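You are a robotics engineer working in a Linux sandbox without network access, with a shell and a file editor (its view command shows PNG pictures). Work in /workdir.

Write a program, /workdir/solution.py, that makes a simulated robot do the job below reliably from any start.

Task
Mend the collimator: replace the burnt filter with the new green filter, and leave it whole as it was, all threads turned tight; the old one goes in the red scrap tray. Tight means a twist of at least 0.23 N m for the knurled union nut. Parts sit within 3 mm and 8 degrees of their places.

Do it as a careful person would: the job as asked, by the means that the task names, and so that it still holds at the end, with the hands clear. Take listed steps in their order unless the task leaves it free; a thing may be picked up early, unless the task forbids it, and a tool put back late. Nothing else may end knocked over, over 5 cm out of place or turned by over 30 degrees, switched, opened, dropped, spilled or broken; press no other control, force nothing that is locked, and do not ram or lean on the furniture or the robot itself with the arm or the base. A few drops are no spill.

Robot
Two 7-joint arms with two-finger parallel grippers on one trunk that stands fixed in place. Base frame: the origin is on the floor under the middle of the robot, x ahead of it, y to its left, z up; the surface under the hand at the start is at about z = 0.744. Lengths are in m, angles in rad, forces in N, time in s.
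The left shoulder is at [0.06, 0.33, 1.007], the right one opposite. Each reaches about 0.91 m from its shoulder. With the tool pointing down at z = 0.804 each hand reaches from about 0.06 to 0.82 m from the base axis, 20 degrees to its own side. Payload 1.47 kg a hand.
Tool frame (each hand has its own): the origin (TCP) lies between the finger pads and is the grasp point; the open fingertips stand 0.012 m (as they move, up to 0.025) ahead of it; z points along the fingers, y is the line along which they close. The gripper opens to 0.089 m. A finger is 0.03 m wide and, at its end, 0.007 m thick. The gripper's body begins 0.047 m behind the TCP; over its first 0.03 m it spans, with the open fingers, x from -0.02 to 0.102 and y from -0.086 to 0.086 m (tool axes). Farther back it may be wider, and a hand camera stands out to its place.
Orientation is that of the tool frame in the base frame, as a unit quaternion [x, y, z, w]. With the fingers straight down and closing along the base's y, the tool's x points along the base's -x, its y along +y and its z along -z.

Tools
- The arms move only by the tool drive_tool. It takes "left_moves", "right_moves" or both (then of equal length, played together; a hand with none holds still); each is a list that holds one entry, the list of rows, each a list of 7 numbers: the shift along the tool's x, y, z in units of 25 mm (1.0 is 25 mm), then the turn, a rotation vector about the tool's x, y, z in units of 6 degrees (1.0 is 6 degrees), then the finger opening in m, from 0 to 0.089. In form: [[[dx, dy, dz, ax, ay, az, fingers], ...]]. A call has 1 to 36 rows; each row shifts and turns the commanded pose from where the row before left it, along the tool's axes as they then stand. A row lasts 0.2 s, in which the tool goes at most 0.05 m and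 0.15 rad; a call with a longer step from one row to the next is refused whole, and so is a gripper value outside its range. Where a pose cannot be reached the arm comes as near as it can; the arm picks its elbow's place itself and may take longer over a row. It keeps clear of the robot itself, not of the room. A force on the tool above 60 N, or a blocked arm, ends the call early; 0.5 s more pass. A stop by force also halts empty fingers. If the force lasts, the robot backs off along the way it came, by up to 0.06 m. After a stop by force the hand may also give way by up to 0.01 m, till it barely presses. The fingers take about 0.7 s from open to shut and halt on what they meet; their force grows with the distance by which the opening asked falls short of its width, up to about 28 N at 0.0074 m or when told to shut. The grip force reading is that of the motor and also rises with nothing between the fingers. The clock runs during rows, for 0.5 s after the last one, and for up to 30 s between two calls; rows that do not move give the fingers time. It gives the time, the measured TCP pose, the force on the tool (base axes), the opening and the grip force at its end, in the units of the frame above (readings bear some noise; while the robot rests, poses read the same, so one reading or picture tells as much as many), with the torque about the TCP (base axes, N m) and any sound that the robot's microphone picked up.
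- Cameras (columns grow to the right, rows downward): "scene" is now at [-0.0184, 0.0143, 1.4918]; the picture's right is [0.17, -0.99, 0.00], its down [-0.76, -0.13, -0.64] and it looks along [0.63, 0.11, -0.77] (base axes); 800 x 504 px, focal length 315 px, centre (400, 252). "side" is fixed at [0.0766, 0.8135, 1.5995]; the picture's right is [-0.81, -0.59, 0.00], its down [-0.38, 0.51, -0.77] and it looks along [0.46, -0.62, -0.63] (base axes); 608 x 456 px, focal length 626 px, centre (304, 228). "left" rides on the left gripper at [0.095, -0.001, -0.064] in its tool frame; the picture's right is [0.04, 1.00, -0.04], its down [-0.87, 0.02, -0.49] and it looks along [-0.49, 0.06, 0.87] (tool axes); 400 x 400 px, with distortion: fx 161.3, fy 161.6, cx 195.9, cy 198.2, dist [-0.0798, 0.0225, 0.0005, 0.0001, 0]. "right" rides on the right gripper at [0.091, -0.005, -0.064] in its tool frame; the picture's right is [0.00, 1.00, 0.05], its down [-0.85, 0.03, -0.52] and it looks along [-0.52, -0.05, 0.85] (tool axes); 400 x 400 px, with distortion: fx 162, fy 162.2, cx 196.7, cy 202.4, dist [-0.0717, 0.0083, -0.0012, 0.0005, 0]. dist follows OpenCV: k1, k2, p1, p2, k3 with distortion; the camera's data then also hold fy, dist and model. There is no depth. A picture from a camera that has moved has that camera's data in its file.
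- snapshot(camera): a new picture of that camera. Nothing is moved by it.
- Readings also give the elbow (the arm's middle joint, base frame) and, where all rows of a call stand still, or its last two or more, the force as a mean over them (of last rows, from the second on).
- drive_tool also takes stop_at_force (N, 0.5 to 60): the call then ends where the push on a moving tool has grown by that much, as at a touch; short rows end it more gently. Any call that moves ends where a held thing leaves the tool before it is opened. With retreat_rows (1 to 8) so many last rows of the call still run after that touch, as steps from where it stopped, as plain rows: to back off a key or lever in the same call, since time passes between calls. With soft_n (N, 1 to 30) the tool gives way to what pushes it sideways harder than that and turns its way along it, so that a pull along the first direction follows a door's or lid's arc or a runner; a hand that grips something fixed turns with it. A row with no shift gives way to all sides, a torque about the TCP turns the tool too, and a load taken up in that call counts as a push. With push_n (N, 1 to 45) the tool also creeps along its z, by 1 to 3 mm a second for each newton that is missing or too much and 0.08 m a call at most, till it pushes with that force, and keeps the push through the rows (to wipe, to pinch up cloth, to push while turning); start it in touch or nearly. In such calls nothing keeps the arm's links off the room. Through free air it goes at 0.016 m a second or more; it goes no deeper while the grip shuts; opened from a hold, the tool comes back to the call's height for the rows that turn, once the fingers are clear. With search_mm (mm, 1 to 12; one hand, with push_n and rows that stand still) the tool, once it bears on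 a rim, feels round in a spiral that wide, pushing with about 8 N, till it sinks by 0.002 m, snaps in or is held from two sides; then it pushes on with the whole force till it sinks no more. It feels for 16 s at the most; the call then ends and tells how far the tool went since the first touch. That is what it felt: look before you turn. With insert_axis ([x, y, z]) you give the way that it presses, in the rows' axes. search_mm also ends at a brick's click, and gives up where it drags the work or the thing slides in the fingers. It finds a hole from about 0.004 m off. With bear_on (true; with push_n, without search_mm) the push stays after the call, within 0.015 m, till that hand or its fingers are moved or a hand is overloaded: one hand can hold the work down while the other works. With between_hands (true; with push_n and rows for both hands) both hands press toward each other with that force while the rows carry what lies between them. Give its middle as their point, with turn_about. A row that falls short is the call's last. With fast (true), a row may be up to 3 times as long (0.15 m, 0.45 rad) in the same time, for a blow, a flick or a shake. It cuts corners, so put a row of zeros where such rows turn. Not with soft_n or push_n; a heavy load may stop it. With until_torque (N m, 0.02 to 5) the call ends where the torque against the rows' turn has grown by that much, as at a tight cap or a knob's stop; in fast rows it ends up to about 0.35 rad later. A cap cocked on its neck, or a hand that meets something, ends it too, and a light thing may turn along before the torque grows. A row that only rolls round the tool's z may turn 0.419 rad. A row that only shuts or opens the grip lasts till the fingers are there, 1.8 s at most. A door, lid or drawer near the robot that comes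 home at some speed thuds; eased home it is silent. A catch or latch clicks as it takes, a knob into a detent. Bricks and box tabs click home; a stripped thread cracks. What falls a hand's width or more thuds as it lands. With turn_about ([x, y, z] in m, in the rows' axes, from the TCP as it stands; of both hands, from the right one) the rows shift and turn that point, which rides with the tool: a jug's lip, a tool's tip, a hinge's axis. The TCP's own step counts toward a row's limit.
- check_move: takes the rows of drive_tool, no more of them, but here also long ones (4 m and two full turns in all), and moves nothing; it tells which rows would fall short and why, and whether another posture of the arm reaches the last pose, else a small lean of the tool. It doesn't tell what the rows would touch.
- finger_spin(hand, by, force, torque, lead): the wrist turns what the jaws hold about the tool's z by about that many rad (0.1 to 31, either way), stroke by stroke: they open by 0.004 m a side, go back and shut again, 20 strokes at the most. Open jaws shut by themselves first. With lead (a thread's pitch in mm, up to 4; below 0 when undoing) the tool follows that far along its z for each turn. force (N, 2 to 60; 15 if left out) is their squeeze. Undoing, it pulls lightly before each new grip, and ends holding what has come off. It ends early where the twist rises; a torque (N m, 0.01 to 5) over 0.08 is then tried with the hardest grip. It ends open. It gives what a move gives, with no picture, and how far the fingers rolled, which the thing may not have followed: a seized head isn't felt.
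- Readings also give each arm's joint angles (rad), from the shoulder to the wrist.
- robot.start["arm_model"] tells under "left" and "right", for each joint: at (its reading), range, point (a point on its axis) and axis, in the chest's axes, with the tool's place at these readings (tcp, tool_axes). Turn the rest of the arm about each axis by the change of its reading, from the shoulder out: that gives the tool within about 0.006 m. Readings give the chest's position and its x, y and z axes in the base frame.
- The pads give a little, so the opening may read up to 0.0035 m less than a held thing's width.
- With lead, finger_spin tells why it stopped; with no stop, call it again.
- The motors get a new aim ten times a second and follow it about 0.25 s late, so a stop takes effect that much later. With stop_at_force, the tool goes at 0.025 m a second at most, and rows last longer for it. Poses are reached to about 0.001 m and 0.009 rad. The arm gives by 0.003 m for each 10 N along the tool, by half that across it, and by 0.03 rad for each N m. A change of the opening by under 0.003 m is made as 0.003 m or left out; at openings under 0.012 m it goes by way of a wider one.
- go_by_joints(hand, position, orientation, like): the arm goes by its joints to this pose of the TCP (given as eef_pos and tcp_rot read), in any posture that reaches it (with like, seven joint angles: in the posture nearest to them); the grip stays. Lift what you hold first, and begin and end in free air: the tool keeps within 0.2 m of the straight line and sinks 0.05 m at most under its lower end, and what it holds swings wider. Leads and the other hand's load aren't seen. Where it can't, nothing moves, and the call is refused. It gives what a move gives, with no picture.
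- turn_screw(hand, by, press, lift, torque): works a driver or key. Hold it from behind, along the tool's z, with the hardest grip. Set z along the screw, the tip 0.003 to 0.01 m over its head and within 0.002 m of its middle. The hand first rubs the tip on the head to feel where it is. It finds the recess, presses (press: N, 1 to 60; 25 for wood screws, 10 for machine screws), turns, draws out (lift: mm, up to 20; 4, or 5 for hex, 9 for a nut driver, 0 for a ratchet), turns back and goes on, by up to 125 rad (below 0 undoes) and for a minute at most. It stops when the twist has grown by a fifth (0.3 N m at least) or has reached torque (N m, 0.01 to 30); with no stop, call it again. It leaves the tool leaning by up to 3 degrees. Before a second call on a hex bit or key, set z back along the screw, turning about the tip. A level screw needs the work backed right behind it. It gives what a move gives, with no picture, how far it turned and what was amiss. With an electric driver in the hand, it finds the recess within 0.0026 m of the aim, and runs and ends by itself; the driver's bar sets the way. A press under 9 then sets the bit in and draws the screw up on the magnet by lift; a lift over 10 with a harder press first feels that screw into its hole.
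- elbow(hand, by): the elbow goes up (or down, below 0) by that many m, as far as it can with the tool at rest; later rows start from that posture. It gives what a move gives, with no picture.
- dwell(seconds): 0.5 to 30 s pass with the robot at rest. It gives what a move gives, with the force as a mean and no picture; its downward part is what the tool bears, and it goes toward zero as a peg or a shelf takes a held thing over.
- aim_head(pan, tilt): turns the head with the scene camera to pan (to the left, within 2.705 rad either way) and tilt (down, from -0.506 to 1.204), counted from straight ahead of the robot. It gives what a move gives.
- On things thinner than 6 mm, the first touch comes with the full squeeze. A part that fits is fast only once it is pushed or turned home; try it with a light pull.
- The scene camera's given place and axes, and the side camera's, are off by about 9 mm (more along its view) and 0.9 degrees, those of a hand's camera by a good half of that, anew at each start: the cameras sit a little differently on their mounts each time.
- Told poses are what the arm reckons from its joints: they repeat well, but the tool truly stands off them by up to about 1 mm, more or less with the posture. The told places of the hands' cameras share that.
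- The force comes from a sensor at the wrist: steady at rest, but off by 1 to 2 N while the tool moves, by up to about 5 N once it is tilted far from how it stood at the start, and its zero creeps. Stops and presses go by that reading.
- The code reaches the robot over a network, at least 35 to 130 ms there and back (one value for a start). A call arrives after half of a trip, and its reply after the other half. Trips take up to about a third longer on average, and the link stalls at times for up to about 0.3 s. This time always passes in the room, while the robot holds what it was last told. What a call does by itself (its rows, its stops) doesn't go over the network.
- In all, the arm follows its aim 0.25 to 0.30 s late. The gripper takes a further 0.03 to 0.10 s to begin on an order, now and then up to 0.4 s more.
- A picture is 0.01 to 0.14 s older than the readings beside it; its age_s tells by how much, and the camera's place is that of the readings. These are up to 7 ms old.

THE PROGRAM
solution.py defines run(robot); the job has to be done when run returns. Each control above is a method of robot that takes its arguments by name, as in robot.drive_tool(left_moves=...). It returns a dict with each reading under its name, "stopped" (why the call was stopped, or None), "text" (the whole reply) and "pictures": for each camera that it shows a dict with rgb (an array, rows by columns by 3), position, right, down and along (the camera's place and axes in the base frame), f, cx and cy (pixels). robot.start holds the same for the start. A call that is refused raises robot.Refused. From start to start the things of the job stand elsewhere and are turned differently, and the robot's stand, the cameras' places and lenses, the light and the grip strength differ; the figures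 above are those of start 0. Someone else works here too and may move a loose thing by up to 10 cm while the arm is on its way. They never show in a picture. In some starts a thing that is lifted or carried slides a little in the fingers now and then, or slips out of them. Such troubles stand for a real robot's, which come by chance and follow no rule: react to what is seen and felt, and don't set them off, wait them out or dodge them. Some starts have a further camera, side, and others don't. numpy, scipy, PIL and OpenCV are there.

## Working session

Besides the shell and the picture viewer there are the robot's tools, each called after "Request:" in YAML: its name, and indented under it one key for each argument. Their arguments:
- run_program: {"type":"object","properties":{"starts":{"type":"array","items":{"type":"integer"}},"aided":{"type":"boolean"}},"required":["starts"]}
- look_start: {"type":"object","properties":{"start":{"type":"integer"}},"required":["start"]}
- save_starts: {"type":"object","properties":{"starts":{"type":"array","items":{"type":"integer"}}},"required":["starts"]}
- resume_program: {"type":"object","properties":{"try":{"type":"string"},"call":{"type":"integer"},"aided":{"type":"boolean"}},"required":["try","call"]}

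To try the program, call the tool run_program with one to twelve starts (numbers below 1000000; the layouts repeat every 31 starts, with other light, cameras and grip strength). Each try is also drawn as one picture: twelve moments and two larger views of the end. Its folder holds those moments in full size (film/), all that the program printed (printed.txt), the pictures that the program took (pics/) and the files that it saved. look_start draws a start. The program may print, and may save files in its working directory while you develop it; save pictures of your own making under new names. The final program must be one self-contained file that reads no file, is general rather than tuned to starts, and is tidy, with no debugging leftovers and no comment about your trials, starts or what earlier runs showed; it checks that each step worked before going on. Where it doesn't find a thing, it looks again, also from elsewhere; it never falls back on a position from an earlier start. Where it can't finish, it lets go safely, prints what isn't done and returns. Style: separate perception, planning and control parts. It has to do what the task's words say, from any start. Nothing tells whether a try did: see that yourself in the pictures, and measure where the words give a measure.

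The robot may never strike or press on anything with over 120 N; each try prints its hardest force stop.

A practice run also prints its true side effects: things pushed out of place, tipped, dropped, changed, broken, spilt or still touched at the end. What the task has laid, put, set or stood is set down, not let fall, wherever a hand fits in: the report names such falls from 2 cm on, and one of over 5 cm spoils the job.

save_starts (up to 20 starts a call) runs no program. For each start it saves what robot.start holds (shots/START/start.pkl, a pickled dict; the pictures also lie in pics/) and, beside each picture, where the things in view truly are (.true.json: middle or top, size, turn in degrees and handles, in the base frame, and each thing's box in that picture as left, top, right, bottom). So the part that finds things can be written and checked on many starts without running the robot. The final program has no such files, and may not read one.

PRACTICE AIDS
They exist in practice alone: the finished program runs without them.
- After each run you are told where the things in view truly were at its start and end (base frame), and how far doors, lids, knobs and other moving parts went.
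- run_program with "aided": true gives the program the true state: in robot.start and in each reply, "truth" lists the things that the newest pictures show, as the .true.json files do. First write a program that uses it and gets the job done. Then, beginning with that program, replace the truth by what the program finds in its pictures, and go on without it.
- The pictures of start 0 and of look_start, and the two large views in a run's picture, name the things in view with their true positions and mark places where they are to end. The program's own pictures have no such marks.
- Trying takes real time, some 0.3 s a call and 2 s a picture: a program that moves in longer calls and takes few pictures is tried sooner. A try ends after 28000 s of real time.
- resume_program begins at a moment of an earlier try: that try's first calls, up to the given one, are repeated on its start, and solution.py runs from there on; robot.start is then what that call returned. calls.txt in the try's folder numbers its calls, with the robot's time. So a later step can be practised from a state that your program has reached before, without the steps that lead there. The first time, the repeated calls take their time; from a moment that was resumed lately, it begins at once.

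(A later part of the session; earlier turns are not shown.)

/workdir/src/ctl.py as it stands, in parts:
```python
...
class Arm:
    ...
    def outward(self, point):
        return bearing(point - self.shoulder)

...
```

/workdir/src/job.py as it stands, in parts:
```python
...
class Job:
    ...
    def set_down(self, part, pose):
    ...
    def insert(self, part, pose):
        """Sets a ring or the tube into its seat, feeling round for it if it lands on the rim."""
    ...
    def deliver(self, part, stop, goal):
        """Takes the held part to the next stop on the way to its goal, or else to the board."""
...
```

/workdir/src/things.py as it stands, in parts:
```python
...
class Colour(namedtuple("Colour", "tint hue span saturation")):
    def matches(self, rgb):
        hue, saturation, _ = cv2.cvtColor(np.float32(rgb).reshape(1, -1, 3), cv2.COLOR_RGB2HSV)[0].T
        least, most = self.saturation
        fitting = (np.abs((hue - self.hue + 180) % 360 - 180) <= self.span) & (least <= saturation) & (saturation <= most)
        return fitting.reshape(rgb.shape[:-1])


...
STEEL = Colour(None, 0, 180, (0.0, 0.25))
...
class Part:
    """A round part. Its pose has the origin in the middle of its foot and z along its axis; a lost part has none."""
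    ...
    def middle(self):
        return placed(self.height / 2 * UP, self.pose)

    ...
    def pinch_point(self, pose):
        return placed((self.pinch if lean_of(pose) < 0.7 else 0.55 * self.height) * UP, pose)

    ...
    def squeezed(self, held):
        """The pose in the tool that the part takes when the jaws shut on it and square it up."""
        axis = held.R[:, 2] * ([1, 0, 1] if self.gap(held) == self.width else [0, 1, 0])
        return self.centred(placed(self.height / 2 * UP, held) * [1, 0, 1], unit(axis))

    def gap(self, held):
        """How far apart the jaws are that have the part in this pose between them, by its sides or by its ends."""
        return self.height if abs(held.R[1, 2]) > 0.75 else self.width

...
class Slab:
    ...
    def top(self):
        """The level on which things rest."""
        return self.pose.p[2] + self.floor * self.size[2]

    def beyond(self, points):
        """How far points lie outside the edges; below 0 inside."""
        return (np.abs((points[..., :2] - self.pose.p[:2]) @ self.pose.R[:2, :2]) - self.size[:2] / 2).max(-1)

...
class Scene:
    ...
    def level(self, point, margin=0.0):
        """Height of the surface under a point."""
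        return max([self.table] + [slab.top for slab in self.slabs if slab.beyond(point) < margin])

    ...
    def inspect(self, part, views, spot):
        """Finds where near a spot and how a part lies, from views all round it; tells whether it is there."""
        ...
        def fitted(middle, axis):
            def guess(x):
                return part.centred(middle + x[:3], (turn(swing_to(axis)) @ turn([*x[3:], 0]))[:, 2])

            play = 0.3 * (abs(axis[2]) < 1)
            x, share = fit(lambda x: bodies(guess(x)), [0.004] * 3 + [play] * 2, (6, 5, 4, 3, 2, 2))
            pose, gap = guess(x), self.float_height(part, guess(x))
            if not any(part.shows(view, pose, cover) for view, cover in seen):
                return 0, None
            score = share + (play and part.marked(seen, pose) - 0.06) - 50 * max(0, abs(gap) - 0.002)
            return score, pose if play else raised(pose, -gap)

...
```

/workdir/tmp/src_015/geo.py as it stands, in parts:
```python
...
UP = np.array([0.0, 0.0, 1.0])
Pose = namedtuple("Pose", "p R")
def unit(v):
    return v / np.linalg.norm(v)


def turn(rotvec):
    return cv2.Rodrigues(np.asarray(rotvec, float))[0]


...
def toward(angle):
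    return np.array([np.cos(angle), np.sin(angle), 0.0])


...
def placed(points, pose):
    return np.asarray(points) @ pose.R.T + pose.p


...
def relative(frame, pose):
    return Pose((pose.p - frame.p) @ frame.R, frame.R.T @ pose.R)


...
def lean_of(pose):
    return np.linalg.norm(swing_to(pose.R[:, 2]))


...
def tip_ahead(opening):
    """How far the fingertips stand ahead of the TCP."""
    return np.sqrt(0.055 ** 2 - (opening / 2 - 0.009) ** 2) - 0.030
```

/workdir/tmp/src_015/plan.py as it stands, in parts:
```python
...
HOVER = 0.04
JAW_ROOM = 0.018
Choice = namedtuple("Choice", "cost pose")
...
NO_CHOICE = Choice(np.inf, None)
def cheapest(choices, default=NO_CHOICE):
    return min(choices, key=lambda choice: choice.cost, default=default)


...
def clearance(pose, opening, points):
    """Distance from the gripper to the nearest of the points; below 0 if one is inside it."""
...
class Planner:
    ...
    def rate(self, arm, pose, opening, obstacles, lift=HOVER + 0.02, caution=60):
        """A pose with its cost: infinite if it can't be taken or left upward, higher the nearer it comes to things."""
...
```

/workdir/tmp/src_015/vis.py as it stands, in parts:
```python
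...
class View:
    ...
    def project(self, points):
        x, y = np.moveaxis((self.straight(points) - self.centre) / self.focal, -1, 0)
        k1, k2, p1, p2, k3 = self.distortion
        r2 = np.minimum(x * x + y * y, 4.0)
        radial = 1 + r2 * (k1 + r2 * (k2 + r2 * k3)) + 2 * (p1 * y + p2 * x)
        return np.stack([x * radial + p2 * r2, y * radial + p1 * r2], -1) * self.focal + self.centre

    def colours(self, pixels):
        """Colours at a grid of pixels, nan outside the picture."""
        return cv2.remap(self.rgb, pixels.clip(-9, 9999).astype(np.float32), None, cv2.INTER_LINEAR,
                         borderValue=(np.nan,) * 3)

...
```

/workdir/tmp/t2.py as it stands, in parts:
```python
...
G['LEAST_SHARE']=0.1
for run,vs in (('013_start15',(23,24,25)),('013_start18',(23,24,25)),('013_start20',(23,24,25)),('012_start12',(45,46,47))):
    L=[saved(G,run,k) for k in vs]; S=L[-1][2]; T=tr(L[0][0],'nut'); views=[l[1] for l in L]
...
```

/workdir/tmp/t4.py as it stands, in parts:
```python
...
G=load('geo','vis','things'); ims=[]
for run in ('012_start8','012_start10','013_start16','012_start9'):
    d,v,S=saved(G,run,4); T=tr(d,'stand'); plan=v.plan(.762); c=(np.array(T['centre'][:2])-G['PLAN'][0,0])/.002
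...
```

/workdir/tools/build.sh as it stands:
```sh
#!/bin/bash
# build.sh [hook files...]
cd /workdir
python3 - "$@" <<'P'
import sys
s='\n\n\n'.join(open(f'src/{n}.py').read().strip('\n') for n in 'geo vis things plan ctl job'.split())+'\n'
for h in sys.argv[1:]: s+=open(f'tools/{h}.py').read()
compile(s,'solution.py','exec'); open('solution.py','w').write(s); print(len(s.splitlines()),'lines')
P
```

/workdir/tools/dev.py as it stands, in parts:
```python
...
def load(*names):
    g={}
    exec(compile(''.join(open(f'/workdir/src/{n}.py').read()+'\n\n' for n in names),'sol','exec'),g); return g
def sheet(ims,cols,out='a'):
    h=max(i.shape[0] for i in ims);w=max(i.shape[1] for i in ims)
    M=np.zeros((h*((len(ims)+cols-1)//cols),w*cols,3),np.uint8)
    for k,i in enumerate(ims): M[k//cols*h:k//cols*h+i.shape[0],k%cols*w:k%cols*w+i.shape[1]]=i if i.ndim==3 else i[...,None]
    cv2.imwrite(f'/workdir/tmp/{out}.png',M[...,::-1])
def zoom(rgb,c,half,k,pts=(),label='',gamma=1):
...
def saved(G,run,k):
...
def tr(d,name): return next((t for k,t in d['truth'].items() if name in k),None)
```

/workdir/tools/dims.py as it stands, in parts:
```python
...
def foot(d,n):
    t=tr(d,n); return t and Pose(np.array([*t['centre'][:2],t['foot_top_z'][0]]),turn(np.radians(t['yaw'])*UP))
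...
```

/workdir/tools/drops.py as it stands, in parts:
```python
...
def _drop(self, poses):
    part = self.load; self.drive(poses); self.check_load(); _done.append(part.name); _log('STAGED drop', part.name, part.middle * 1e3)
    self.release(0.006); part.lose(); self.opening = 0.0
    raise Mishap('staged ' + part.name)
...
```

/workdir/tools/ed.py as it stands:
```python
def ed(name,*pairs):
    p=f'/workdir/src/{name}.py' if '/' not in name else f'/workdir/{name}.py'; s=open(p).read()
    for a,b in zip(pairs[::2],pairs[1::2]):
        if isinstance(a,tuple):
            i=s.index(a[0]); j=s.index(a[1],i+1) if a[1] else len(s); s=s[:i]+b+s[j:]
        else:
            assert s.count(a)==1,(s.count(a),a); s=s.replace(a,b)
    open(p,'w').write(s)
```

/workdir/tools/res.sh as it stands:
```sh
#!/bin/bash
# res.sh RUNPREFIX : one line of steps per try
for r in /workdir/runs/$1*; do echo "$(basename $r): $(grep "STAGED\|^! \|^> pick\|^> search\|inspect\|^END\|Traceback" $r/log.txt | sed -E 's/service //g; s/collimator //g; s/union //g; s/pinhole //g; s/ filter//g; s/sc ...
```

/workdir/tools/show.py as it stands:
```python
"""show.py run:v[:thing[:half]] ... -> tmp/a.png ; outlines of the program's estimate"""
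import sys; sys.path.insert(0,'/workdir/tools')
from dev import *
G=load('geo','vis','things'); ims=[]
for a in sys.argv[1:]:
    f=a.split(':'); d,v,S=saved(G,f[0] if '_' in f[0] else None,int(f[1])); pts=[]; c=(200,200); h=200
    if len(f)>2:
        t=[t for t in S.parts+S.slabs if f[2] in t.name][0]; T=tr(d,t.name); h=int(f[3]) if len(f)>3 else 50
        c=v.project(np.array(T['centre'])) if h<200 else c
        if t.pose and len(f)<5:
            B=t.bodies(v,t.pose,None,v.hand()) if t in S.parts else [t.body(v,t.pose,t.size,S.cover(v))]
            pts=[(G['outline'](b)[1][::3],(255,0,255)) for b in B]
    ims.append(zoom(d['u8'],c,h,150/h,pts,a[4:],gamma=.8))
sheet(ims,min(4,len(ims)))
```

```bash
cd /workdir && export OMP_NUM_THREADS=1 OPENBLAS_NUM_THREADS=1 && PYTHONPATH=tools python3 - <<'E'
from ed import ed
ed('plan',
'lift=HOVER + 0.02, caution=60):','lift=HOVER + 0.02):',
'1 + (pose.R[:, 1] @ bad.R[:, 1]) ** 4 + 4 *','1 + 5 * (pose.R[:, 1] @ bad.R[:, 1]) ** 4 + 3 *',
'caution * max(0, 0.012 - unknown)','60 * max(0, 0.012 - unknown) + 400 * max(0, -0.005 - unknown)',
', lift=0, caution=200)',', lift=0)',
'''                gap = part.gap(relative(pose, part.pose))
                bite = tip_ahead(gap) - (part.pinch_point(part.pose) - pose.p) @ pose.R[:, 2]
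                bite += 0.003 * (lean_of(part.pose) < 0.7)
                choice = self.rate(arm, pose, gap + JAW_ROOM, obstacles) if bite > 0 else NO_CHOICE
''','''                held = relative(pose, part.pose)
                bite = tip_ahead(part.gap(held)) - (part.pinch_point(part.pose) - pose.p) @ pose.R[:, 2]
                bite += 0.003 * (lean_of(part.pose) < 0.7)
                if bite < 0 or not jaws_clear(part, held):
                    continue
                choice = self.rate(arm, pose, part.gap(held) + JAW_ROOM, obstacles)
''',
'''def between(arm''','''def jaws_clear(part, held):
    """Whether the jaws shut on a part without meeting a wider piece of it first."""
    points = placed(part.points, part.squeezed(held))
    return clearance(Pose(np.zeros(3), np.eye(3)), part.gap(held), points[points[:, 1] > part.gap(held) / 2 + 0.001]) > 0.001


def between(arm''',
'''                best = cheapest([best, Choice(cost + extra + rating, pose)])''',
'''                away = (pose.R @ held.R[:, 2]) @ toward(arm.outward(spot))
                best = cheapest([best, Choice(cost + extra + rating + 2 * weight * (1 + away), pose)])''',
'''as near to upright as it can be."""
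        scene = self.scene
        angle''','''as near to upright as it can be.

        One that is left lying points toward the robot, as it is best righted from there.
        """
        scene = self.scene
        angle''',
'''            if cost + extra < best.cost:
                pose = self.setting''','''            if cost + extra < best.cost:
                pose = self.setting''')
E
tools/build.sh hook; python3 tools/t_right.py tube 14; python3 tools/t_right.py nut 8;  python3 tools/t_right.py disc 6
```

```text
1811 lines
0  lv8: r(0.90>-0.75 l6 u36) t1
1  lv0: lE(0.34>0.17 l90 u12) l(0.00>-0.15 l91 u18) l(1.05>-0.60 l6 u0) t20
2  lv8: l(-0.45>1.05 l14 u12) t5
3  lv0: l(0.75>-0.75 l14 u1) t5
4  lv0: lE(0.17>0.00 l90 u18) l(0.75>-0.75 l14 u5) t6
5  lv7: l(0.00>-0.15 l92 u14) r(-0.45>1.05 l14 u11) t10
6  lv0: r(1.05>-0.60 l6 u1) t1
7  lv0: l(1.05>0.75 l117 u5) l(0.15>0.00 l91 u27) r(-0.60>0.90 l15 u-4) t22
8  lv0: r(1.05>-0.60 l6 u-3) t1
9  lv8: l(0.15>0.00 l91 u15) r(1.05>-0.71 l0 u3) t9
10  lv8: l(1.05>-0.70 l0 u-5) t13
11  lv7: l(0.15>0.00 l91 u26) l(1.05>-0.45 l15 u8) t11
12  lv0: l(0.15>0.00 l91 u14) l(0.75>-0.75 l15 u5) t13
13  lv0: l(0.15>0.00 l91 u20) r(1.05>-0.71 l0 u24) t13
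0  lv8: l(-0.30>0.90 l21 u-6) t19
1 UD lv0: l(0.75>-0.45 l111 u8) l(0.60>-0.60 l21 u-0) t26
2  lv8: l(-0.45>0.75 l21 u2) t10
3 UD lv0: l(0.75>-0.45 l111 u9) l(0.45>-0.60 l30 u-4) t11
4  lv8: l(-0.45>0.75 l21 u1) t12
5 UD lv7: l(0.75>-0.30 l120 u34) l(0.75>-0.45 l21 u23) t19
6  lv0: l(-0.45>0.75 l21 u6) t3
7  lv8: l(-0.30>0.90 l21 u-6) t10
0  lv8: lE(0.17>0.00 l90 u28) lE(0.00>0.34 l90 u9) l(0.75>-0.45 l21 u7) t9
1  lv8: l(0.75>-0.30 l30 u43) t2
2  lv0: UNREACHABLE [0.7  0.13 0.73]
3 UD lv0: l(0.75>-0.30 l120 u14) l(-0.15>0.75 l38 u29) t10
4  lv0: r(0.30>-0.60 l38 u16) t2
5 UD lv7: l(0.90>-0.15 l120 u8) r(-0.45>0.75 l21 u10) t17
```

```bash
cd /workdir && export OMP_NUM_THREADS=1 OPENBLAS_NUM_THREADS=1 && PYTHONPATH=tools python3 - <<'E'
from ed import ed
ed('plan',
'''                away = (pose.R @ held.R[:, 2]) @ toward(arm.outward(spot))
                best = cheapest([best, Choice(cost + extra + rating + 2 * weight * (1 + away), pose)])''',
'''                axis = pose.R @ held.R[:, 2]
                away = np.hypot(*axis[:2]) + axis @ toward(arm.outward(spot))
                best = cheapest([best, Choice(cost + extra + rating + 2 * weight * away, pose)])''')
E
cat tools/t_insp.py; grep -B1 "inspect green filter.*162/16" runs/015_start16/log.txt | cut -c1-120;  grep -B1 "inspect pinhole.*180/0" runs/015_start23/log.txt | cut -c1-120; grep -H "inspect \(green\|pinhole\|burnt\).*/1[678][0-9]$" runs/01[3-7]*/log.txt -B1 | cut -c1-130 | grep "V[0-9]" | head -8
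```

```text
import sys; sys.path.insert(0,'/workdir/tools')
from dev import *; from cases import episodes
import time
from multiprocessing import Pool
cv2.setNumThreads(1)
G=load('geo','vis','things'); G['LEAST_SHARE']=0.01
def one(e):
    run,n,vs,ok=e; L=[saved(G,run,k) for k in vs]; S=L[-1][2]; part=[p for p in S.parts if p.name==n][0]; part.pose=None
    T=next((t for l in L for t in [tr(l[0],n)] if t),None); rng=np.random.default_rng(vs[0])
    if not any(l[0]['truth'] for l in L): return
    look=min(L,key=lambda l:abs(l[0]['R'][2,0]))[0]; spot=look['tcp']+(0.12*G['unit'](G['at_level'](look['R'][:,0],0)) if look['R'][2,0]>.5 else 0)
    near=T and np.linalg.norm((spot-T['centre'])[:2])<.045
    if near: spot=np.array(T['centre'])+rng.uniform(-1,1,3)*.022
    spot[2]=S.table+.004+part.radius; t0=time.time(); S.inspect(part,[l[1] for l in L],spot)
    s='%s %d %s %.2f'%(run.replace('_start',':'),vs[0],n.split()[0],S.last_score)
    if T and part.pose and (near or np.linalg.norm(part.middle-T['centre'])<.01): s+=' err %.1f lean %.0f/%d t%.0f'%(np.linalg.norm(part.middle-T['centre'])*1e3,np.degrees(G['lean_of'](part.pose)),T['tilt'],time.time()-t0)
    return s
E=[e for e in episodes(sys.argv[2]) if sys.argv[1] in e[1]][::int(sys.argv[3]) if len(sys.argv)>3 else 1]
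with Pool(2) as p: R=list(filter(None,p.map(one,E)))
print('\n'.join(r for r in R if 'err' in r)); print('false:',sorted((r for r in R if 'err' not in r),key=lambda r:-float(r.split()[-1]))[:10])
V14 call38 look_round<search
  S inspect green filter True share 0.89 moved None err [ 0.7 -1.2  3.1] lean 162/16
V33 call130 look_round<search
  S inspect pinhole disc True share 0.81 moved None err [-84.7  95.2 -53.1] lean 180/0
runs/015_start23/log.txt-V48 call183 look_round<search
```

```bash
cd /workdir && grep -A2 "^V48 " runs/015_start23/log.txt | cut -c1-120; grep "inspect pinhole" runs/015_start23/log.txt | cut -c1-120; python3 tools/show.py 015_start16:12:green:30:n 015_start16:13:green:30:n 015_start16:14:green:30:n 017_start19:13:green:30:n  015_start23:46:pinh:30:n 015_start23:47:pinh:30:n 015_start23:48:pinh:30:n 017_start19:62:pinh:30:n
```

```text
V48 call183 look_round<search
  S inspect pinhole disc True share 0.78 moved None err [-0.5 -0.5 -1.1] lean 180/180
> pick pinhole disc / service stand
  S inspect pinhole disc True share 0.81 moved None err [-84.7  95.2 -53.1] lean 180/0
  S inspect pinhole disc True share 0.78 moved None err [-0.5 -0.5 -1.1] lean 180/180
  S inspect pinhole disc True share 0.82 moved None err [ 0.  -0.6 -1.1] lean 0/0
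```

View /workdir/tmp/a.png

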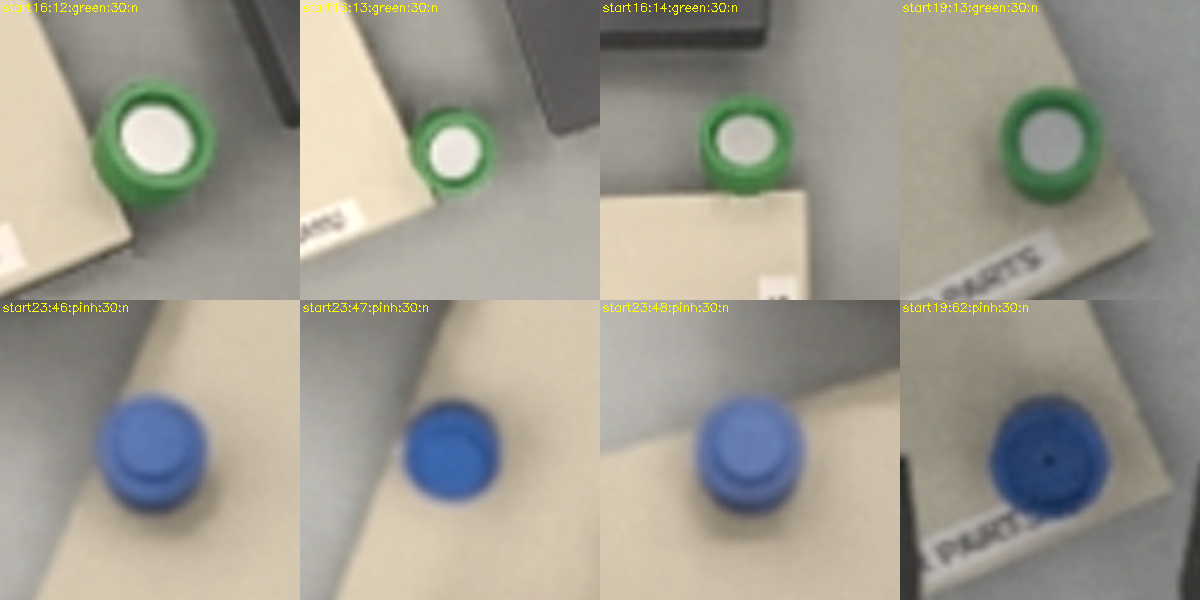

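```bash
cd /workdir && export OMP_NUM_THREADS=1 && cat > tmp/m.py <<'E'
import sys; sys.path.insert(0,'/workdir/tools')
from dev import *
G=load('geo','vis','things'); ims=[]
for f in sorted(glob.glob('/workdir/runs/01[35]_*/v*.pkl')):
    d=pickle.load(open(f,'rb')); T=tr(d,'green filter')
    if T and T.get('tilt',0)>80 and 'look_round' in d['who'] and np.linalg.norm(d['tcp']-T['centre'])<.12:
        d,v,S=saved(G,None,f); ims.append(zoom(d['u8'],v.project(np.array(T['centre'])),22,2.5,(),'%s %d'%(f.split('/')[3][9:]+':'+f[-7:-4],T['tilt']),gamma=.8))
print(len(ims)); sheet(ims[::max(1,len(ims)//10)][:10],10)
E
python3 tmp/m.py
```

```text
0Traceback (most recent call last):
  File "/workdir/tmp/m.py", line 8, in <module>
    print(len(ims)); sheet(ims[::max(1,len(ims)//10)][:10],10)
                     ~~~~~^^^^^^^^^^^^^^^^^^^^^^^^^^^^^^^^^^^^
  File "/workdir/tools/dev.py", line 7, in sheet
    h=max(i.shape[0] for i in ims);w=max(i.shape[1] for i in ims)
ValueError: max() iterable argument is empty
```

```bash
cd /workdir && export OMP_NUM_THREADS=1 && tools/res.sh 015_start16 300; sed -i "s/T=tr(d,'green filter')/T=max((t for k,t in d['truth'].items() if 'filter' in k),key=lambda t:t.get('tilt',0),default=None)/; s/ and 'look_round' in d\['who'\]//; s/01\[35\]/01[2-7]/; s/<.12/<.14/" tmp/m.py && python3 tmp/m.py; cat tools/drops.py
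```

```text
015_start16: ?green [.89 162/16] nut>b DROP nut>b tube>b DROP tube>b disc>b burnt>t green>s ?green [.83 93/90] green>s ?green [.97 0/0] green>s disc>s tube>s ?tube [.90 111/110] tube>s ?tube [.95 0/0] tube>s nut>s 985
8


# ---- dev: staged drops to practise recovery
_rng = None; _go0, _feel0 = Arm.go, Arm.feel; _done = []
def _due(self, odds):
    global _rng
    if _rng is None: _rng = np.random.default_rng(int(abs(self.robot.start['pictures']['left']['f']) * 1000) + 1)
    return self.load.upright and len(_done) < 2 and self.load.name not in _done and _rng.random() < odds.get(self.load.name.split()[1], odds['*'])
def _drop(self, poses):
    part = self.load; self.drive(poses); self.check_load(); _done.append(part.name); _log('STAGED drop', part.name, part.middle * 1e3)
    self.release(0.006); part.lose(); self.opening = 0.0
    raise Mishap('staged ' + part.name)
def _go(self, *corners):
    if self.load and 'bring_over' in _who() and _due(self, {'nut': .5, 'tube': .2, '*': .25}):
        poses, start = [], self.aim
        for c in corners: poses += between(self, start, c, .015, .14); start = c
        poses = [within_reach(self, p) for p in poses[:1 + int(len(poses) * _rng.uniform(0, 1))]]; last = poses[-1]
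        _drop(self, poses + [Pose(last.p + .004 * UP, turn(_rng.uniform(0, .1) * toward(_rng.uniform(0, 6.3))) @ last.R)])
    return _go0(self, *corners)
def _feel(self, goal, force, step=0.005):
    if self.load and _who().startswith('lift') and _due(self, {'nut': .25, '*': .06}):
        poses = between(self, self.aim, goal, .005, .05); _drop(self, poses[:1 + int(len(poses) * _rng.uniform(.3, 1))])
    return _feel0(self, goal, force, step)
Arm.go, Arm.feel = _go, _feel
```

View /workdir/tmp/a.png

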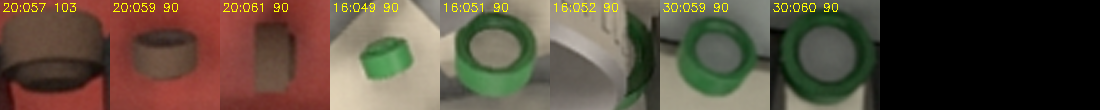

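```bash
cd /workdir && export OMP_NUM_THREADS=1 OPENBLAS_NUM_THREADS=1 && PYTHONPATH=tools python3 - <<'E'
from ed import ed
ed('things',
'''        return np.clip(np.nansum(contrasts) / max(24, len(contrasts)), -0.12, 0.12)
''','''        return np.clip(np.nansum(contrasts) / max(24, len(contrasts)), -0.12, 0.12) * (abs(pose.R[2, 2]) < 0.9999)


class Filter(Part):
    """A ring with a pale foil in its top."""

    def marked(self, seen, pose):
        """Above 0 if the foil shows in the views that face the top in this pose, and not in those that face the foot."""
        votes = []
        for view, _ in seen:
            facing = unit(view.p - pose.p) @ pose.R[:, 2]
            pixel = view.project(placed(0.8 * self.height * (facing > 0) * UP, pose))
            if abs(facing) > 0.5:
                votes.append(np.sign(facing) * (1 if STEEL.matches(view.colours(pixel[None, None])[0, 0]) else -1))
        return 0.03 * sum(votes)
''',
'self.new = Part("green filter"','self.new = Filter("green filter"',
'score = share + (play and part.marked(seen, pose) - 0.06) - 50','score = share + part.marked(seen, pose) - 0.2 * play - 50')
ed('job',
'''        if stop is not scene.plate:
            return self.set_down(part, pose)
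''','''        if stop is not scene.plate:
            return self.set_down(part, pose, sure=stop is goal)
''',
'''    def set_down(self, part, pose):
        arm, scene = self.arm, self.scene
''','''    def set_down(self, part, pose, sure):
        """Sets a part on the board or in the tray. Unless it surely stands, it has to be looked at afresh."""
        arm, scene = self.arm, self.scene
''',
'standing = lean_of(part.pose) < 0.2','standing = sure and lean_of(part.pose) < 0.2',
'self.deliver(arm.load, scene.board, scene.board)','self.deliver(arm.load, scene.board, scene.plate)')
ed('tools/drops',
'''        _drop(self, poses + [Pose(last.p + .004''','''        if self.load.height < .02 and _rng.random() < .7:
            _drop(self, poses + [Pose(last.p + .002 * k * UP, last.R @ turn([0, .11 * k, 0])) for k in range(1, 9)])
        _drop(self, poses + [Pose(last.p + .004''',"{'nut': .5, 'tube': .2, '*': .25}","{'nut': .3, 'tube': .25, 'filter': .6 * (self.load.name[0] == 'g'), '*': .25}")
E
tools/build.sh hook; (python3 tools/t_insp.py green '01[57]_*' | awk '{printf "%s %s %s %s | ", $1,$4,$6,$8}' | cut -c1-1200) ; echo; python3 tools/mock.py 27 | tail -5
```

```text
1827 lines
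015:1 1.02 0.7 0/0 | 015:16 0.98 2.3 0/16 | 015:16 0.83 0.8 93/90 | 015:16 1.06 0.9 0/0 | 015:21 1.05 1.2 0/0 | 015:22 1.06 1.0 0/0 | 015:23 0.98 1.8 0/0 | 015:24 1.08 0.5 0/0 | 015:25 1.06 0.8 0/0 | 015:25 1.05 0.7 0/0 | 015:26 1.01 1.3 0/0 | 015:26 1.03 1.3 0/0 | 015:27 1.00 0.9 0/0 | 015:27 1.06 1.0 0/0 | 015:27 1.07 0.7 0/0 | 015:28 1.00 2.7 0/0 | 015:28 0.97 2.4 0/0 | 015:29 1.08 0.9 0/0 | 015:29 1.04 1.0 0/0 | 015:30 1.02 1.8 0/0 | 015:30 0.78 1.7 94/90 | 015:30 1.04 1.7 0/0 | 017:19 1.06 0.2 0/0 | 017:26 1.05 1.1 0/0 | 017:27 1.01 0.7 0/0 | 017:29 1.08 0.8 0/0 | false:    | 

Stopped: too much has gone wrong. Not done: fit the green filter; put the collimator together and tighten its nut.
27 FAIL clock 1273 cpu 195 l.17 l.17 l.17 l.17 l.17 l.17 l.17 l.17 l.17 l.17 l.17 l.17 l.17 r.17 l.60 l-.3 l.75 l-.3 l.75 l-.3 l.75 l-.3 l.75 l-.3 l.75 l-.3 l.75 l-.3 l.75 l-.3 l.75 l-.3 l.75 l-.3 l.75 l-.3 l-.3 l.75 l-.3 l-.3 l-.3 l.75 l-.3 l-.3 l-.3 l-.3 l-.3 l-.3 l-.3 l-.3 
```

```bash
cd /workdir && export OMP_NUM_THREADS=1 OPENBLAS_NUM_THREADS=1 && cat tools/mock.py | head -70 | cut -c1-260; grep -h "inspect green" runs/012_start{0,5}/log.txt runs/013_start{15,16}/log.txt | head
```

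```text
"""toy robot for code/planner checks: mock.py layout[:event] ..."""
import sys,os,time; sys.path.insert(0,'/workdir/tools')
from dev import *
from lay import layout
G=load('geo','vis','things','plan'); globals().update({k:v for k,v in G.items() if k[0]!='_'})
class Robot:
    class Refused(Exception): pass
    def __init__(s,n,event=''):
        s.start=pickle.load(open(f'/workdir/shots/{n}/start.pkl','rb')); T=layout(n); s.rng=np.random.default_rng(n+len(event)); s.event=event.split(',')
        s.W=W=Scene(); st=T['collimator service stand']; W.table=st['foot_top_z'][0]; W.scale=st['size'][0]/.12
        for sl,k in zip(W.slabs,('collimator service stand','service board','red scrap tray')):
            sl.pose=Pose(at_level(T[k]['centre'],W.table),turn(np.radians(T[k]['yaw'])*UP)); sl.size=np.array(T[k]['size'])
        W.plate.size=np.array([.12,.11,.018])*W.scale
        for p in W.parts: p.resize(W.scale)
        W.restack(); g=T['green filter']; c=np.array(g['centre']); d=(c-W.board.pose.p)@W.board.pose.R/W.board.size; k=np.argmax(abs(d[:2])); out=W.board.pose.R[:,k]*np.sign(d[k])
        a=np.radians(g['tilt']); R=turn(swing_to(np.cos(a)*UP+np.sin(a)*out)); W.new.pose=Pose(c-R[:,2]*W.new.height/2,R)
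        if a<.05: s.settle(W.new)
        s.P={h:Pose(np.array(s.start[h+'_eef_pos']),Rotation.from_quat(s.start[h+'_tcp_rot']).as_matrix()) for h in('left','right')}
        s.cam={}
        for h in s.P:
            pc=s.start['pictures'][h]; s.cam[h]=relative(s.P[h],Pose(np.array(pc['position']),np.column_stack([pc[k] for k in('right','down','along')])))
        s.sh={'left':np.array([.06,.33,1.007]),'right':np.array([.06,-.33,1.007])}
        s.rho={h:s.start[h+'_joint angles'][6]*np.sign(s.sh[h][1]) for h in s.P}
        s.w={h:.089 for h in s.P}; s.held={h:None for h in s.P}; s.thread=0.; s.clock=0; s.mount=s.rng.normal(size=6)*([.003]*3+[.004]*3); s.mingap=1; s.carry=0
    def settle(s,p):
        W=s.W; l=lean_of(p.pose); m=p.middle
        if l<.1 and apart(p.pose.p,W.plate.pose.p)<.003:
            if p not in W.stack: W.stack.append(p)
            p.pose=Pose(W.seat(p)+UP*(p is W.nut)*s.thread*.0015/6.283,np.eye(3)); return
        lim=.4 if p is W.tube else .75 if p is W.nut else 1.05
        ax=UP if l<lim else -UP if l>np.pi-lim and p is not W.tube else unit(toward(bearing(p.pose.R[:,2]))-UP*.178*(p is W.tube))
        R=turn(swing_to(ax)); q=m-ax*p.height/2; q[2]=W.level(m)-(p.points@R[2]).min(); p.pose=Pose(q,R)
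    def drive_tool(s,left_moves=None,right_moves=None,fast=False,**o):
        h='left' if left_moves else 'right'; rows=np.array((left_moves or right_moves)[0]); W=s.W; stopped=None; tz=0
        for r in rows:
            d,a=np.linalg.norm(r[:3])*.025,np.radians(np.linalg.norm(r[3:6])*6); k=3 if fast else 1
            if d>.05*k or a>.15*k or not 0<=r[6]<=.089 or len(rows)>36: raise s.Refused(f'row {r}')
        for r in rows:
            P=chained(s.P[h],Pose(r[:3]*.025,turn(np.radians(r[3:6]*6)))); s.clock+=.2; H=s.held[h]
            wr=(P.p-.247*P.R[:,2]-s.sh[h])@P.R
            if np.hypot(wr[2],np.hypot(*wr[:2])-.076)>.64: print('  MOCK out of reach',P.p)
            if H and r[6]>0: s.settle(H[0]); H=s.held[h]=None
            if H:
                p,rel=H; new=chained(P,rel)
                if p is W.nut and p in W.stack:
                    s.thread+=wrap(split_axes(P.R)[1]-split_axes(s.P[h].R)[1])
                    if s.thread>22.01: W.stack.remove(p); s.thread=22
                    elif 'stop_at_force' in o: stopped='force'; break
                    elif s.thread<0 and 'until_torque' in o: stopped='torque'
                elif new.p[2]<p.pose.p[2]-1e-5:
                    on=apart(new.p,W.plate.pose.p)<.004
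                    lv=W.seat(p)[2]+.00525*(p is W.nut) if on else W.level(p.middle)
                    if placed(p.points,new)[:,2].min()<lv-.0005:
                        stopped='force'
                        if on and p is W.nut: W.stack.append(p)
                        break
                elif p in W.stack and new.p[2]>W.seat(p)[2]+.003: W.stack.remove(p)
                moved=apart(new.p,p.pose.p); p.pose=new
                if moved>.005 and s.event[0]=='drop' and s.event[1] in p.name and apart(new.p,W.plate.pose.p)>.09:
                    s.event=['']; p.pose=Pose(new.p+[-.04,0,0],turn(swing_to(unit(s.rng.normal(size=3)*[1,1,.7])))); s.settle(p); s.held[h]=None; stopped='left the tool'; print('  MOCK drop',p.name,p.middle,p.pose.R[:,2])
            elif r[6]==0 and s.w[h]>0.001:
                for p in W.parts:
                    L=(placed(np.outer(np.linspace(.003,p.height,30),UP),p.pose)-P.p)@P.R
                    if ((abs(L[:,0])<.015)&(abs(L[:,1])<.006)&(L[:,2]<tip_ahead(p.gap(relative(P,p.pose))))&(L[:,2]>-.012)).any():
                        s.held[h]=(p,p.squeezed(relative(P,p.pose)))
            s.w[h]=s.held[h][0].gap(s.held[h][1]) if s.held[h] else r[6]; s.P[h]=P
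            s.rho[h]+=wrap(split_axes(P.R)[1]-bearing(P.p-s.sh[h])-s.rho[h])
            if abs(s.rho[h])>3.1: print('  MOCK roll limit',h,s.rho[h],s.clock)
            if s.event[0]=='move':
                t=[t for t in W.parts+W.slabs if s.event[1] in t.name][0]
  S inspect green filter True share 0.98 moved None err [ 0.8 -0.8  1.9] lean 42/39
  S inspect green filter True share 0.91 moved None err [-0.9  0.9 -0.5] lean 42/38
  S inspect green filter True share 0.92 moved [-0.1  0.5 -2.9] err [-0.7  1.4 -0.4] lean 0/0
  S inspect green filter True share 0.95 moved None err [-1.1  0.4 -0.9] lean 27/28
```

```bash
cd /workdir && export OMP_NUM_THREADS=1 OPENBLAS_NUM_THREADS=1 && tail -14 tools/mock.py | cut -c1-220; f=$(ls -t $(find . -name log.txt -not -path './runs/*') | head -1); echo $f; grep "^> pick\|inspect\|^! " $f | head -24 | cut -c1-110
```

```text
            if p is W.nut and (v.p-placed(p.height*UP,p.pose))@p.pose.R[:,2]>0:
                draw(lathe((21.9,45.4))*W.scale,p.pose,(170,170,170)); draw(lathe((7,45.4))*W.scale,p.pose,(50,50,50))
                if p in W.stack: draw(lathe((6,76.5),(6,106.8),(2.7,119.7))*W.scale,W.plate.pose,col[W.tube])
            elif p is W.nut and (v.p-p.pose.p)@p.pose.R[:,2]<0: draw(p.faces[1][0],p.pose,(170,170,170)); draw(p.faces[1][1],p.pose,(60,60,60))
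        for pc,f in F: draw(pc,f,(22,22,22))
        draw(PALM,v.tool,(120,118,118))
        pic['rgb']=(cv2.GaussianBlur(cv2.resize(im,(400,400),interpolation=cv2.INTER_AREA),(0,0),.7)+s.rng.normal(size=(400,400,3))*2).clip(0,255).astype(np.uint8)
        return {'pictures':{camera:pic},'truth':[dict(name=p.name,centre=p.middle,tilt=round(np.degrees(lean_of(p.pose)))) for p in W.parts]+[dict(name=t.name,centre=t.pose.p,foot_top_z=[W.table],yaw=0) for t in W.slabs]
for a in sys.argv[1:]:
    n,_,ev=a.partition(':'); os.system('rm -rf /workdir/tmp/mock; mkdir -p /workdir/tmp/mock'); os.chdir('/workdir/tmp/mock'); t0=time.time()
    g={}; exec(compile(open('/workdir/solution.py').read(),'/workdir/solution.py','exec'),g); r=Robot(int(n),ev); g['run'](r); W=r.W
    log=open('log.txt').read().split('\n'); arms=''.join(l.split()[2]+l.split('tilt ')[1][:4].replace('-0.0','0').replace('0.00','0').replace('0.','.')+' ' for l in log if 'jaws<release' in l and 'take_hold' not in l)
    ok=W.stack==[W.new,W.disc,W.tube,W.nut] and r.thread<-.1 and W.tray.beyond(W.old.middle)<0
    print(a,'OK' if ok else 'FAIL','clock %.0f cpu %.0f'%(r.clock,time.time()-t0),arms,flush=True)
./tmp/mock/log.txt
  S inspect green filter True share 1.02 moved None err [ 0.   0.  -0.3] lean 180/0
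> pick union nut / service board
> pick collimator tube / service board
> pick pinhole disc / service board
> pick burnt filter / scrap tray
> pick green filter / service stand
  S inspect green filter True share 1.01 moved None err [ 0.   0.  -0.3] lean 180/0
> pick green filter / service stand
  S inspect green filter True share 0.94 moved None err [-0.  -0.  -0.1] lean 90/90
> pick green filter / service stand
  S inspect green filter True share 1.02 moved None err [ 0.   0.1 -0.3] lean 180/0
> pick green filter / service stand
  S inspect green filter True share 0.94 moved None err [-0.   0.  -0.1] lean 90/90
> pick green filter / service stand
  S inspect green filter True share 1.02 moved None err [-0.   0.  -0.3] lean 180/0
> pick green filter / service stand
  S inspect green filter True share 0.94 moved None err [-0.   0.  -0.1] lean 90/90
> pick green filter / service stand
  S inspect green filter True share 1.01 moved None err [-0.   0.  -0.3] lean 180/0
> pick green filter / service stand
  S inspect green filter True share 0.94 moved None err [-0.   0.  -0.1] lean 90/90
> pick green filter / service stand
  S inspect green filter True share 1.01 moved None err [-0.   0.  -0.3] lean 180/0
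> pick green filter / service stand
```

```bash
cd /workdir && export OMP_NUM_THREADS=1 OPENBLAS_NUM_THREADS=1 && PYTHONPATH=tools python3 - <<'E'
from ed import ed
ed('things',
('        """Above 0 if the foil shows','class Slab'),
'''        """Above 0 if the foil shows in views that face the top in this pose, below 0 if in those that face the foot."""
        score, frame = 0, self.colour._replace(saturation=(0.3, 1.0))
        for view, _ in seen:
            facing = unit(view.p - pose.p) @ pose.R[:, 2]
            pixel = view.project(placed(0.8 * self.height * (facing > 0) * UP, pose))
            if abs(facing) > 0.5 and not frame.matches(view.colours(pixel[None, None])[0, 0]):
                score += 0.03 * np.sign(facing)
        return score


''')
E
cat > tmp/m.py <<'E'
import sys; sys.path.insert(0,'/workdir/tools')
from dev import *
import dev,re
src=''.join(open(f'/workdir/src/{n}.py').read()+'\n\n' for n in ('geo','vis','things')).replace("            return score, pose if play","            score>.7 and print('  %.2f share %.2f gap %.1f lean %.0f'%(score,share,gap*1e3,np.degrees(lean_of(pose))),end=';')\n            return score, pose if play")
G={}; exec(src,G)
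for run in ('015_start16','013_start16','013_start15','012_start0','012_start5'):
    L=open(f'/workdir/runs/{run}/log.txt').read().split('inspect green')[0]; k=int(re.findall(r'\nV(\d+)',L)[-1])
    L=[saved(G,run,j) for j in (k-2,k-1,k)]; S=L[-1][2]; T=tr(L[0][0],'green filter'); print(run,T['tilt'])
    S.inspect(S.new,[l[1] for l in L],np.array(T['centre'])+[.004,.004,0]); print('\n ->',np.degrees(G['lean_of'](S.new.pose)),(S.new.middle-T['centre'])*1e3, S.board.beyond(S.new.middle)*1e3)
E
python3 tmp/m.py | cut -c1-330
```

```text
015_start16 16
  0.98 share 0.89 gap 1.9 lean 0;  0.97 share 0.89 gap 2.1 lean 0;  0.92 share 0.89 gap -0.9 lean 37;  0.74 share 0.89 gap -0.4 lean 144;  0.88 share 0.85 gap -0.5 lean 34;  0.71 share 0.86 gap -1.0 lean 143;  0.97 share 0.94 gap 0.3 lean 14;  0.97 share 0.94 gap -0.3 lean 19;  0.80 share 0.95 gap 1.8 lean 162;  0.77 share 0.94 
 -> 0.0 [ 0.51 -0.55 -2.16] 11.777441268295345
013_start16 16Traceback (most recent call last):
  File "/workdir/tmp/m.py", line 9, in <module>
    S.inspect(S.new,[l[1] for l in L],np.array(T['centre'])+[.004,.004,0]); print('\n ->',np.degrees(G['lean_of'](S.new.pose)),(S.new.middle-T['centre'])*1e3, S.board.beyond(S.new.middle)*1e3)
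    ~~~~~~~~~^^^^^^^^^^^^^^^^^^^^^^^^^^^^^^^^^^^^^^^^^^^^^^^^^^^^^^^^^^^^^
  File "<string>", line 727, in inspect
  File "<string>", line 529, in tint
  File "<string>", line 437, in beyond
AttributeError: 'NoneType' object has no attribute 'p'
```

```bash
cd /workdir && export OMP_NUM_THREADS=1 OPENBLAS_NUM_THREADS=1 && PYTHONPATH=tools python3 - <<'E'
from ed import ed
ed('things',
'''        return min(point[2] - self.level(point, -0.002) for point in placed(part.points[::3], pose))
''','''        """How far a part would hang over what bears it. One that stands straight has to be borne under its middle."""
        straight = abs(pose.R[2, 2]) > 0.9999
        return min(point[2] - (self.level(pose.p) if straight else self.level(point, -0.002))
                   for point in placed(part.points[::3], pose))
''')
E
sed -i "s/'013_start16',//" tmp/m.py; python3 tmp/m.py 2>&1 | grep -v share; sed -i "s/^            elif p is W.nut and (v.p-p.pose.p)/            elif p is W.new and (v.p-p.middle)@p.pose.R[:,2]>.02: draw(lathe((8,14))*W.scale,p.pose,(170,170,170))\n&/" tools/mock.py; tools/build.sh hook; python3 tools/mock.py 27 | tail -5
```

```text
015_start16 16
 -> 0.0 [ 0.51 -0.55 -2.16] 11.777441268295345
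013_start15 28
 -> 26.155544100601222 [-1.12  0.42 -1.07] 10.467375505302467
012_start0 39
 -> 41.37921244365412 [ 0.75 -0.77  1.82] 7.758664692234143
012_start5 38
 -> 41.2089926438658 [-0.87  0.86 -0.72] 7.903002966156397
1830 lines
27 OK clock 425 cpu 11 l.17 l.17 l.17 l.17 l.17 l.17 l.17 l.17 l.17 l.17 l.17 l.17 l.17 r.17 r.34 l.17 l.17 l.17 l.17 l.17 l.17 l.17 l.17 l.17 l.17 l.17 l.17 l.17 
```

```bash
cd /workdir && export OMP_NUM_THREADS=1 OPENBLAS_NUM_THREADS=1 && PYTHONPATH=tools python3 - <<'E'
from ed import ed
ed('things',
'''            score = share + part.marked(seen, pose) - 0.2 * play - 50''','''            at_edge = 0 < self.board.beyond(middle + x[:3]) < part.radius
            score = share + part.marked(seen, pose) - (0.06 if at_edge else 0.2) * play - 50''')
E
python3 tmp/m.py 2>&1 | grep -v share | head -2; tools/build.sh hook; cp -r src tmp/src_018
```

```text
015_start16 16
 -> 18.850127780768684 [ 0.55 -0.19  0.08] 11.41667693635276
1831 lines
```

Request:
run_program:
  starts: [26,27,29,19]
  aided: true

```text
start 26: the program ran to its end; ended at 434 s after 254 calls; force stops 0; side effects: none; picture: runs/018_start26/film.png
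truly, at the start (base frame, m): collimator service stand middle [0.628, 0.042, 0.754], turned -114.0 degrees; green filter middle [0.586, 0.143, 0.749], turned -32.0 degrees; brass collimator tube middle [0.628, 0.042, 0.823], turned -114.0 degrees; knurled union nut middle [0.628, 0.042, 0.788], turned -114.0 degrees; red scrap tray top [0.633, -0.154, 0.739], turned 62.0 degrees; red scrap tray middle [0.633, -0.154, 0.749], turned -118.0 degrees; crystallising dish middle [0.517, -0.069, 0.751], turned -84.0 degrees; lint-free cloth middle [0.683, -0.503, 0.845], its own corners [[0.778, -0.567, 0.845], [0.747, -0.413, 0.846], [0.593, -0.441, 0.847], [0.623, -0.595, 0.846]], 100% lying open; service board middle [0.609, 0.208, 0.738], turned -105.0 degrees; conical flask middle [0.545, 0.461, 0.807], turned 141.0 degrees
truly, at the end (base frame, m): collimator service stand middle [0.623, 0.042, 0.754], turned -122.0 degrees; green filter middle [0.623, 0.041, 0.777], turned -117.0 degrees; blue pinhole disc middle [0.623, 0.042, 0.789], turned 140.0 degrees; brass collimator tube middle [0.623, 0.042, 0.823], turned -106.0 degrees; knurled union nut middle [0.623, 0.042, 0.788], turned -89.0 degrees; burnt filter middle [0.633, -0.154, 0.746], turned -95.0 degrees; red scrap tray top [0.633, -0.154, 0.739], turned 62.0 degrees; conical flask middle [0.545, 0.461, 0.807], turned 141.0 degrees; lint-free cloth middle [0.683, -0.503, 0.845], its own corners [[0.778, -0.567, 0.845], [0.747, -0.413, 0.846], [0.593, -0.441, 0.847], [0.623, -0.595, 0.846]], 100% lying open

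start 27: the program ran to its end; ended at 521 s after 310 calls; force stops 0; side effects: none; picture: runs/018_start27/film.png
truly, at the start (base frame, m): collimator service stand middle [0.705, 0.019, 0.751], turned -65.0 degrees; green filter middle [0.647, 0.168, 0.747], turned 103.0 degrees; brass collimator tube middle [0.705, 0.019, 0.823], turned -65.0 degrees; knurled union nut middle [0.705, 0.019, 0.786], turned -65.0 degrees; red scrap tray top [0.664, -0.218, 0.735], turned 99.0 degrees; bench cleaner spray middle [0.46, -0.404, 0.866], turned -16.0 degrees; red scrap tray middle [0.664, -0.218, 0.745], turned -81.0 degrees; crystallising dish middle [0.455, -0.109, 0.747], turned -105.0 degrees; long-stemmed green ball middle [0.562, -0.06, 0.784], turned 20.0 degrees; lab beaker middle [0.433, 0.38, 0.779], turned 12.0 degrees; lint-free cloth middle [0.721, -0.52, 0.842], its own corners [[0.823, -0.573, 0.842], [0.775, -0.423, 0.843], [0.625, -0.468, 0.844], [0.672, -0.618, 0.843]], 100% lying open; service board middle [0.607, 0.178, 0.735], turned -88.0 degrees
truly, at the end (base frame, m): collimator service stand middle [0.704, 0.02, 0.751], turned -67.0 degrees; green filter middle [0.704, 0.021, 0.776], turned 57.0 degrees; blue pinhole disc middle [0.704, 0.021, 0.788], turned -67.0 degrees; brass collimator tube middle [0.704, 0.021, 0.823], turned -67.0 degrees; knurled union nut middle [0.704, 0.02, 0.786], turned -123.0 degrees; burnt filter middle [0.665, -0.215, 0.743], turned -50.0 degrees; red scrap tray top [0.664, -0.218, 0.735], turned 99.0 degrees; bench cleaner spray middle [0.46, -0.404, 0.866], turned -16.0 degrees; lab beaker middle [0.433, 0.38, 0.779], turned 12.0 degrees

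start 29: the program ran to its end; ended at 567 s after 328 calls; force stops 0; side effects: none; picture: runs/018_start29/film.png
truly, at the start (base frame, m): collimator service stand middle [0.56, 0.018, 0.767], turned -99.0 degrees; green filter middle [0.617, 0.159, 0.763], turned -106.0 degrees; brass collimator tube middle [0.56, 0.018, 0.836], turned -99.0 degrees; knurled union nut middle [0.56, 0.018, 0.8], turned -99.0 degrees; red scrap tray top [0.625, -0.19, 0.752], turned 101.0 degrees; reagent jar middle [0.425, -0.372, 0.799], turned 86.0 degrees; crystallising dish middle [0.386, -0.028, 0.762], turned -52.0 degrees; red scrap tray middle [0.625, -0.19, 0.762], turned -79.0 degrees; service board middle [0.573, 0.192, 0.751], turned -83.0 degrees; lint-free cloth middle [0.627, -0.509, 0.858], its own corners [[0.721, -0.575, 0.858], [0.693, -0.42, 0.859], [0.538, -0.445, 0.86], [0.565, -0.599, 0.859]], 100% lying open; long-stemmed green ball middle [0.474, 0.422, 0.799], turned -64.0 degrees
truly, at the end (base frame, m): collimator service stand middle [0.548, 0.02, 0.767], turned -101.0 degrees; green filter middle [0.547, 0.021, 0.79], turned -115.0 degrees; blue pinhole disc middle [0.547, 0.021, 0.802], turned -85.0 degrees; brass collimator tube middle [0.547, 0.021, 0.836], turned -104.0 degrees; knurled union nut middle [0.548, 0.02, 0.8], turned -84.0 degrees; burnt filter middle [0.625, -0.187, 0.759], turned -137.0 degrees; red scrap tray top [0.625, -0.19, 0.752], turned 101.0 degrees; reagent jar middle [0.425, -0.372, 0.799], turned 86.0 degrees; long-stemmed green ball middle [0.474, 0.422, 0.799], turned -64.0 degrees; lint-free cloth middle [0.627, -0.509, 0.858], its own corners [[0.721, -0.575, 0.858], [0.693, -0.42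, 0.859], [0.538, -0.445, 0.86], [0.565, -0.599, 0.859]], 100% lying open
Trying again: the green filter doesn't sit in its seat.

start 19: the program ran to its end; ended at 693 s after 403 calls; force stops 0; side effects: none; picture: runs/018_start19/film.png
truly, at the start (base frame, m): collimator service stand middle [0.724, 0.068, 0.754], turned -92.0 degrees; green filter middle [0.521, 0.166, 0.75], turned -109.0 degrees; brass collimator tube middle [0.724, 0.068, 0.822], turned -92.0 degrees; knurled union nut middle [0.724, 0.068, 0.787], turned -92.0 degrees; red scrap tray top [0.584, -0.126, 0.738], turned 106.0 degrees; red scrap tray middle [0.584, -0.126, 0.748], turned -74.0 degrees; crystallising dish middle [0.474, 0.036, 0.749], turned -86.0 degrees; service board middle [0.569, 0.229, 0.738], turned -83.0 degrees; reagent jar middle [0.436, -0.363, 0.789], turned 49.0 degrees
truly, at the end (base frame, m): collimator service stand middle [0.721, 0.069, 0.754], turned -93.0 degrees; green filter middle [0.722, 0.069, 0.777], turned 179.0 degrees; brass collimator tube middle [0.722, 0.069, 0.822], turned 88.0 degrees; knurled union nut middle [0.721, 0.069, 0.787], turned -111.0 degrees; burnt filter middle [0.584, -0.124, 0.746], turned -8.0 degrees; red scrap tray top [0.584, -0.126, 0.738], turned 106.0 degrees; reagent jar middle [0.436, -0.363, 0.789], turned 49.0 degrees; lint-free cloth middle [0.654, -0.475, 0.845], its own corners [[0.749, -0.539, 0.845], [0.719, -0.385, 0.846], [0.564, -0.412, 0.847], [0.594, -0.567, 0.846]], 100% lying open; service board middle [0.569, 0.229, 0.738], turned -83.0 degrees
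Trying again: the collimator tube slipped out.
Trying again: the collimator tube slipped out.
```

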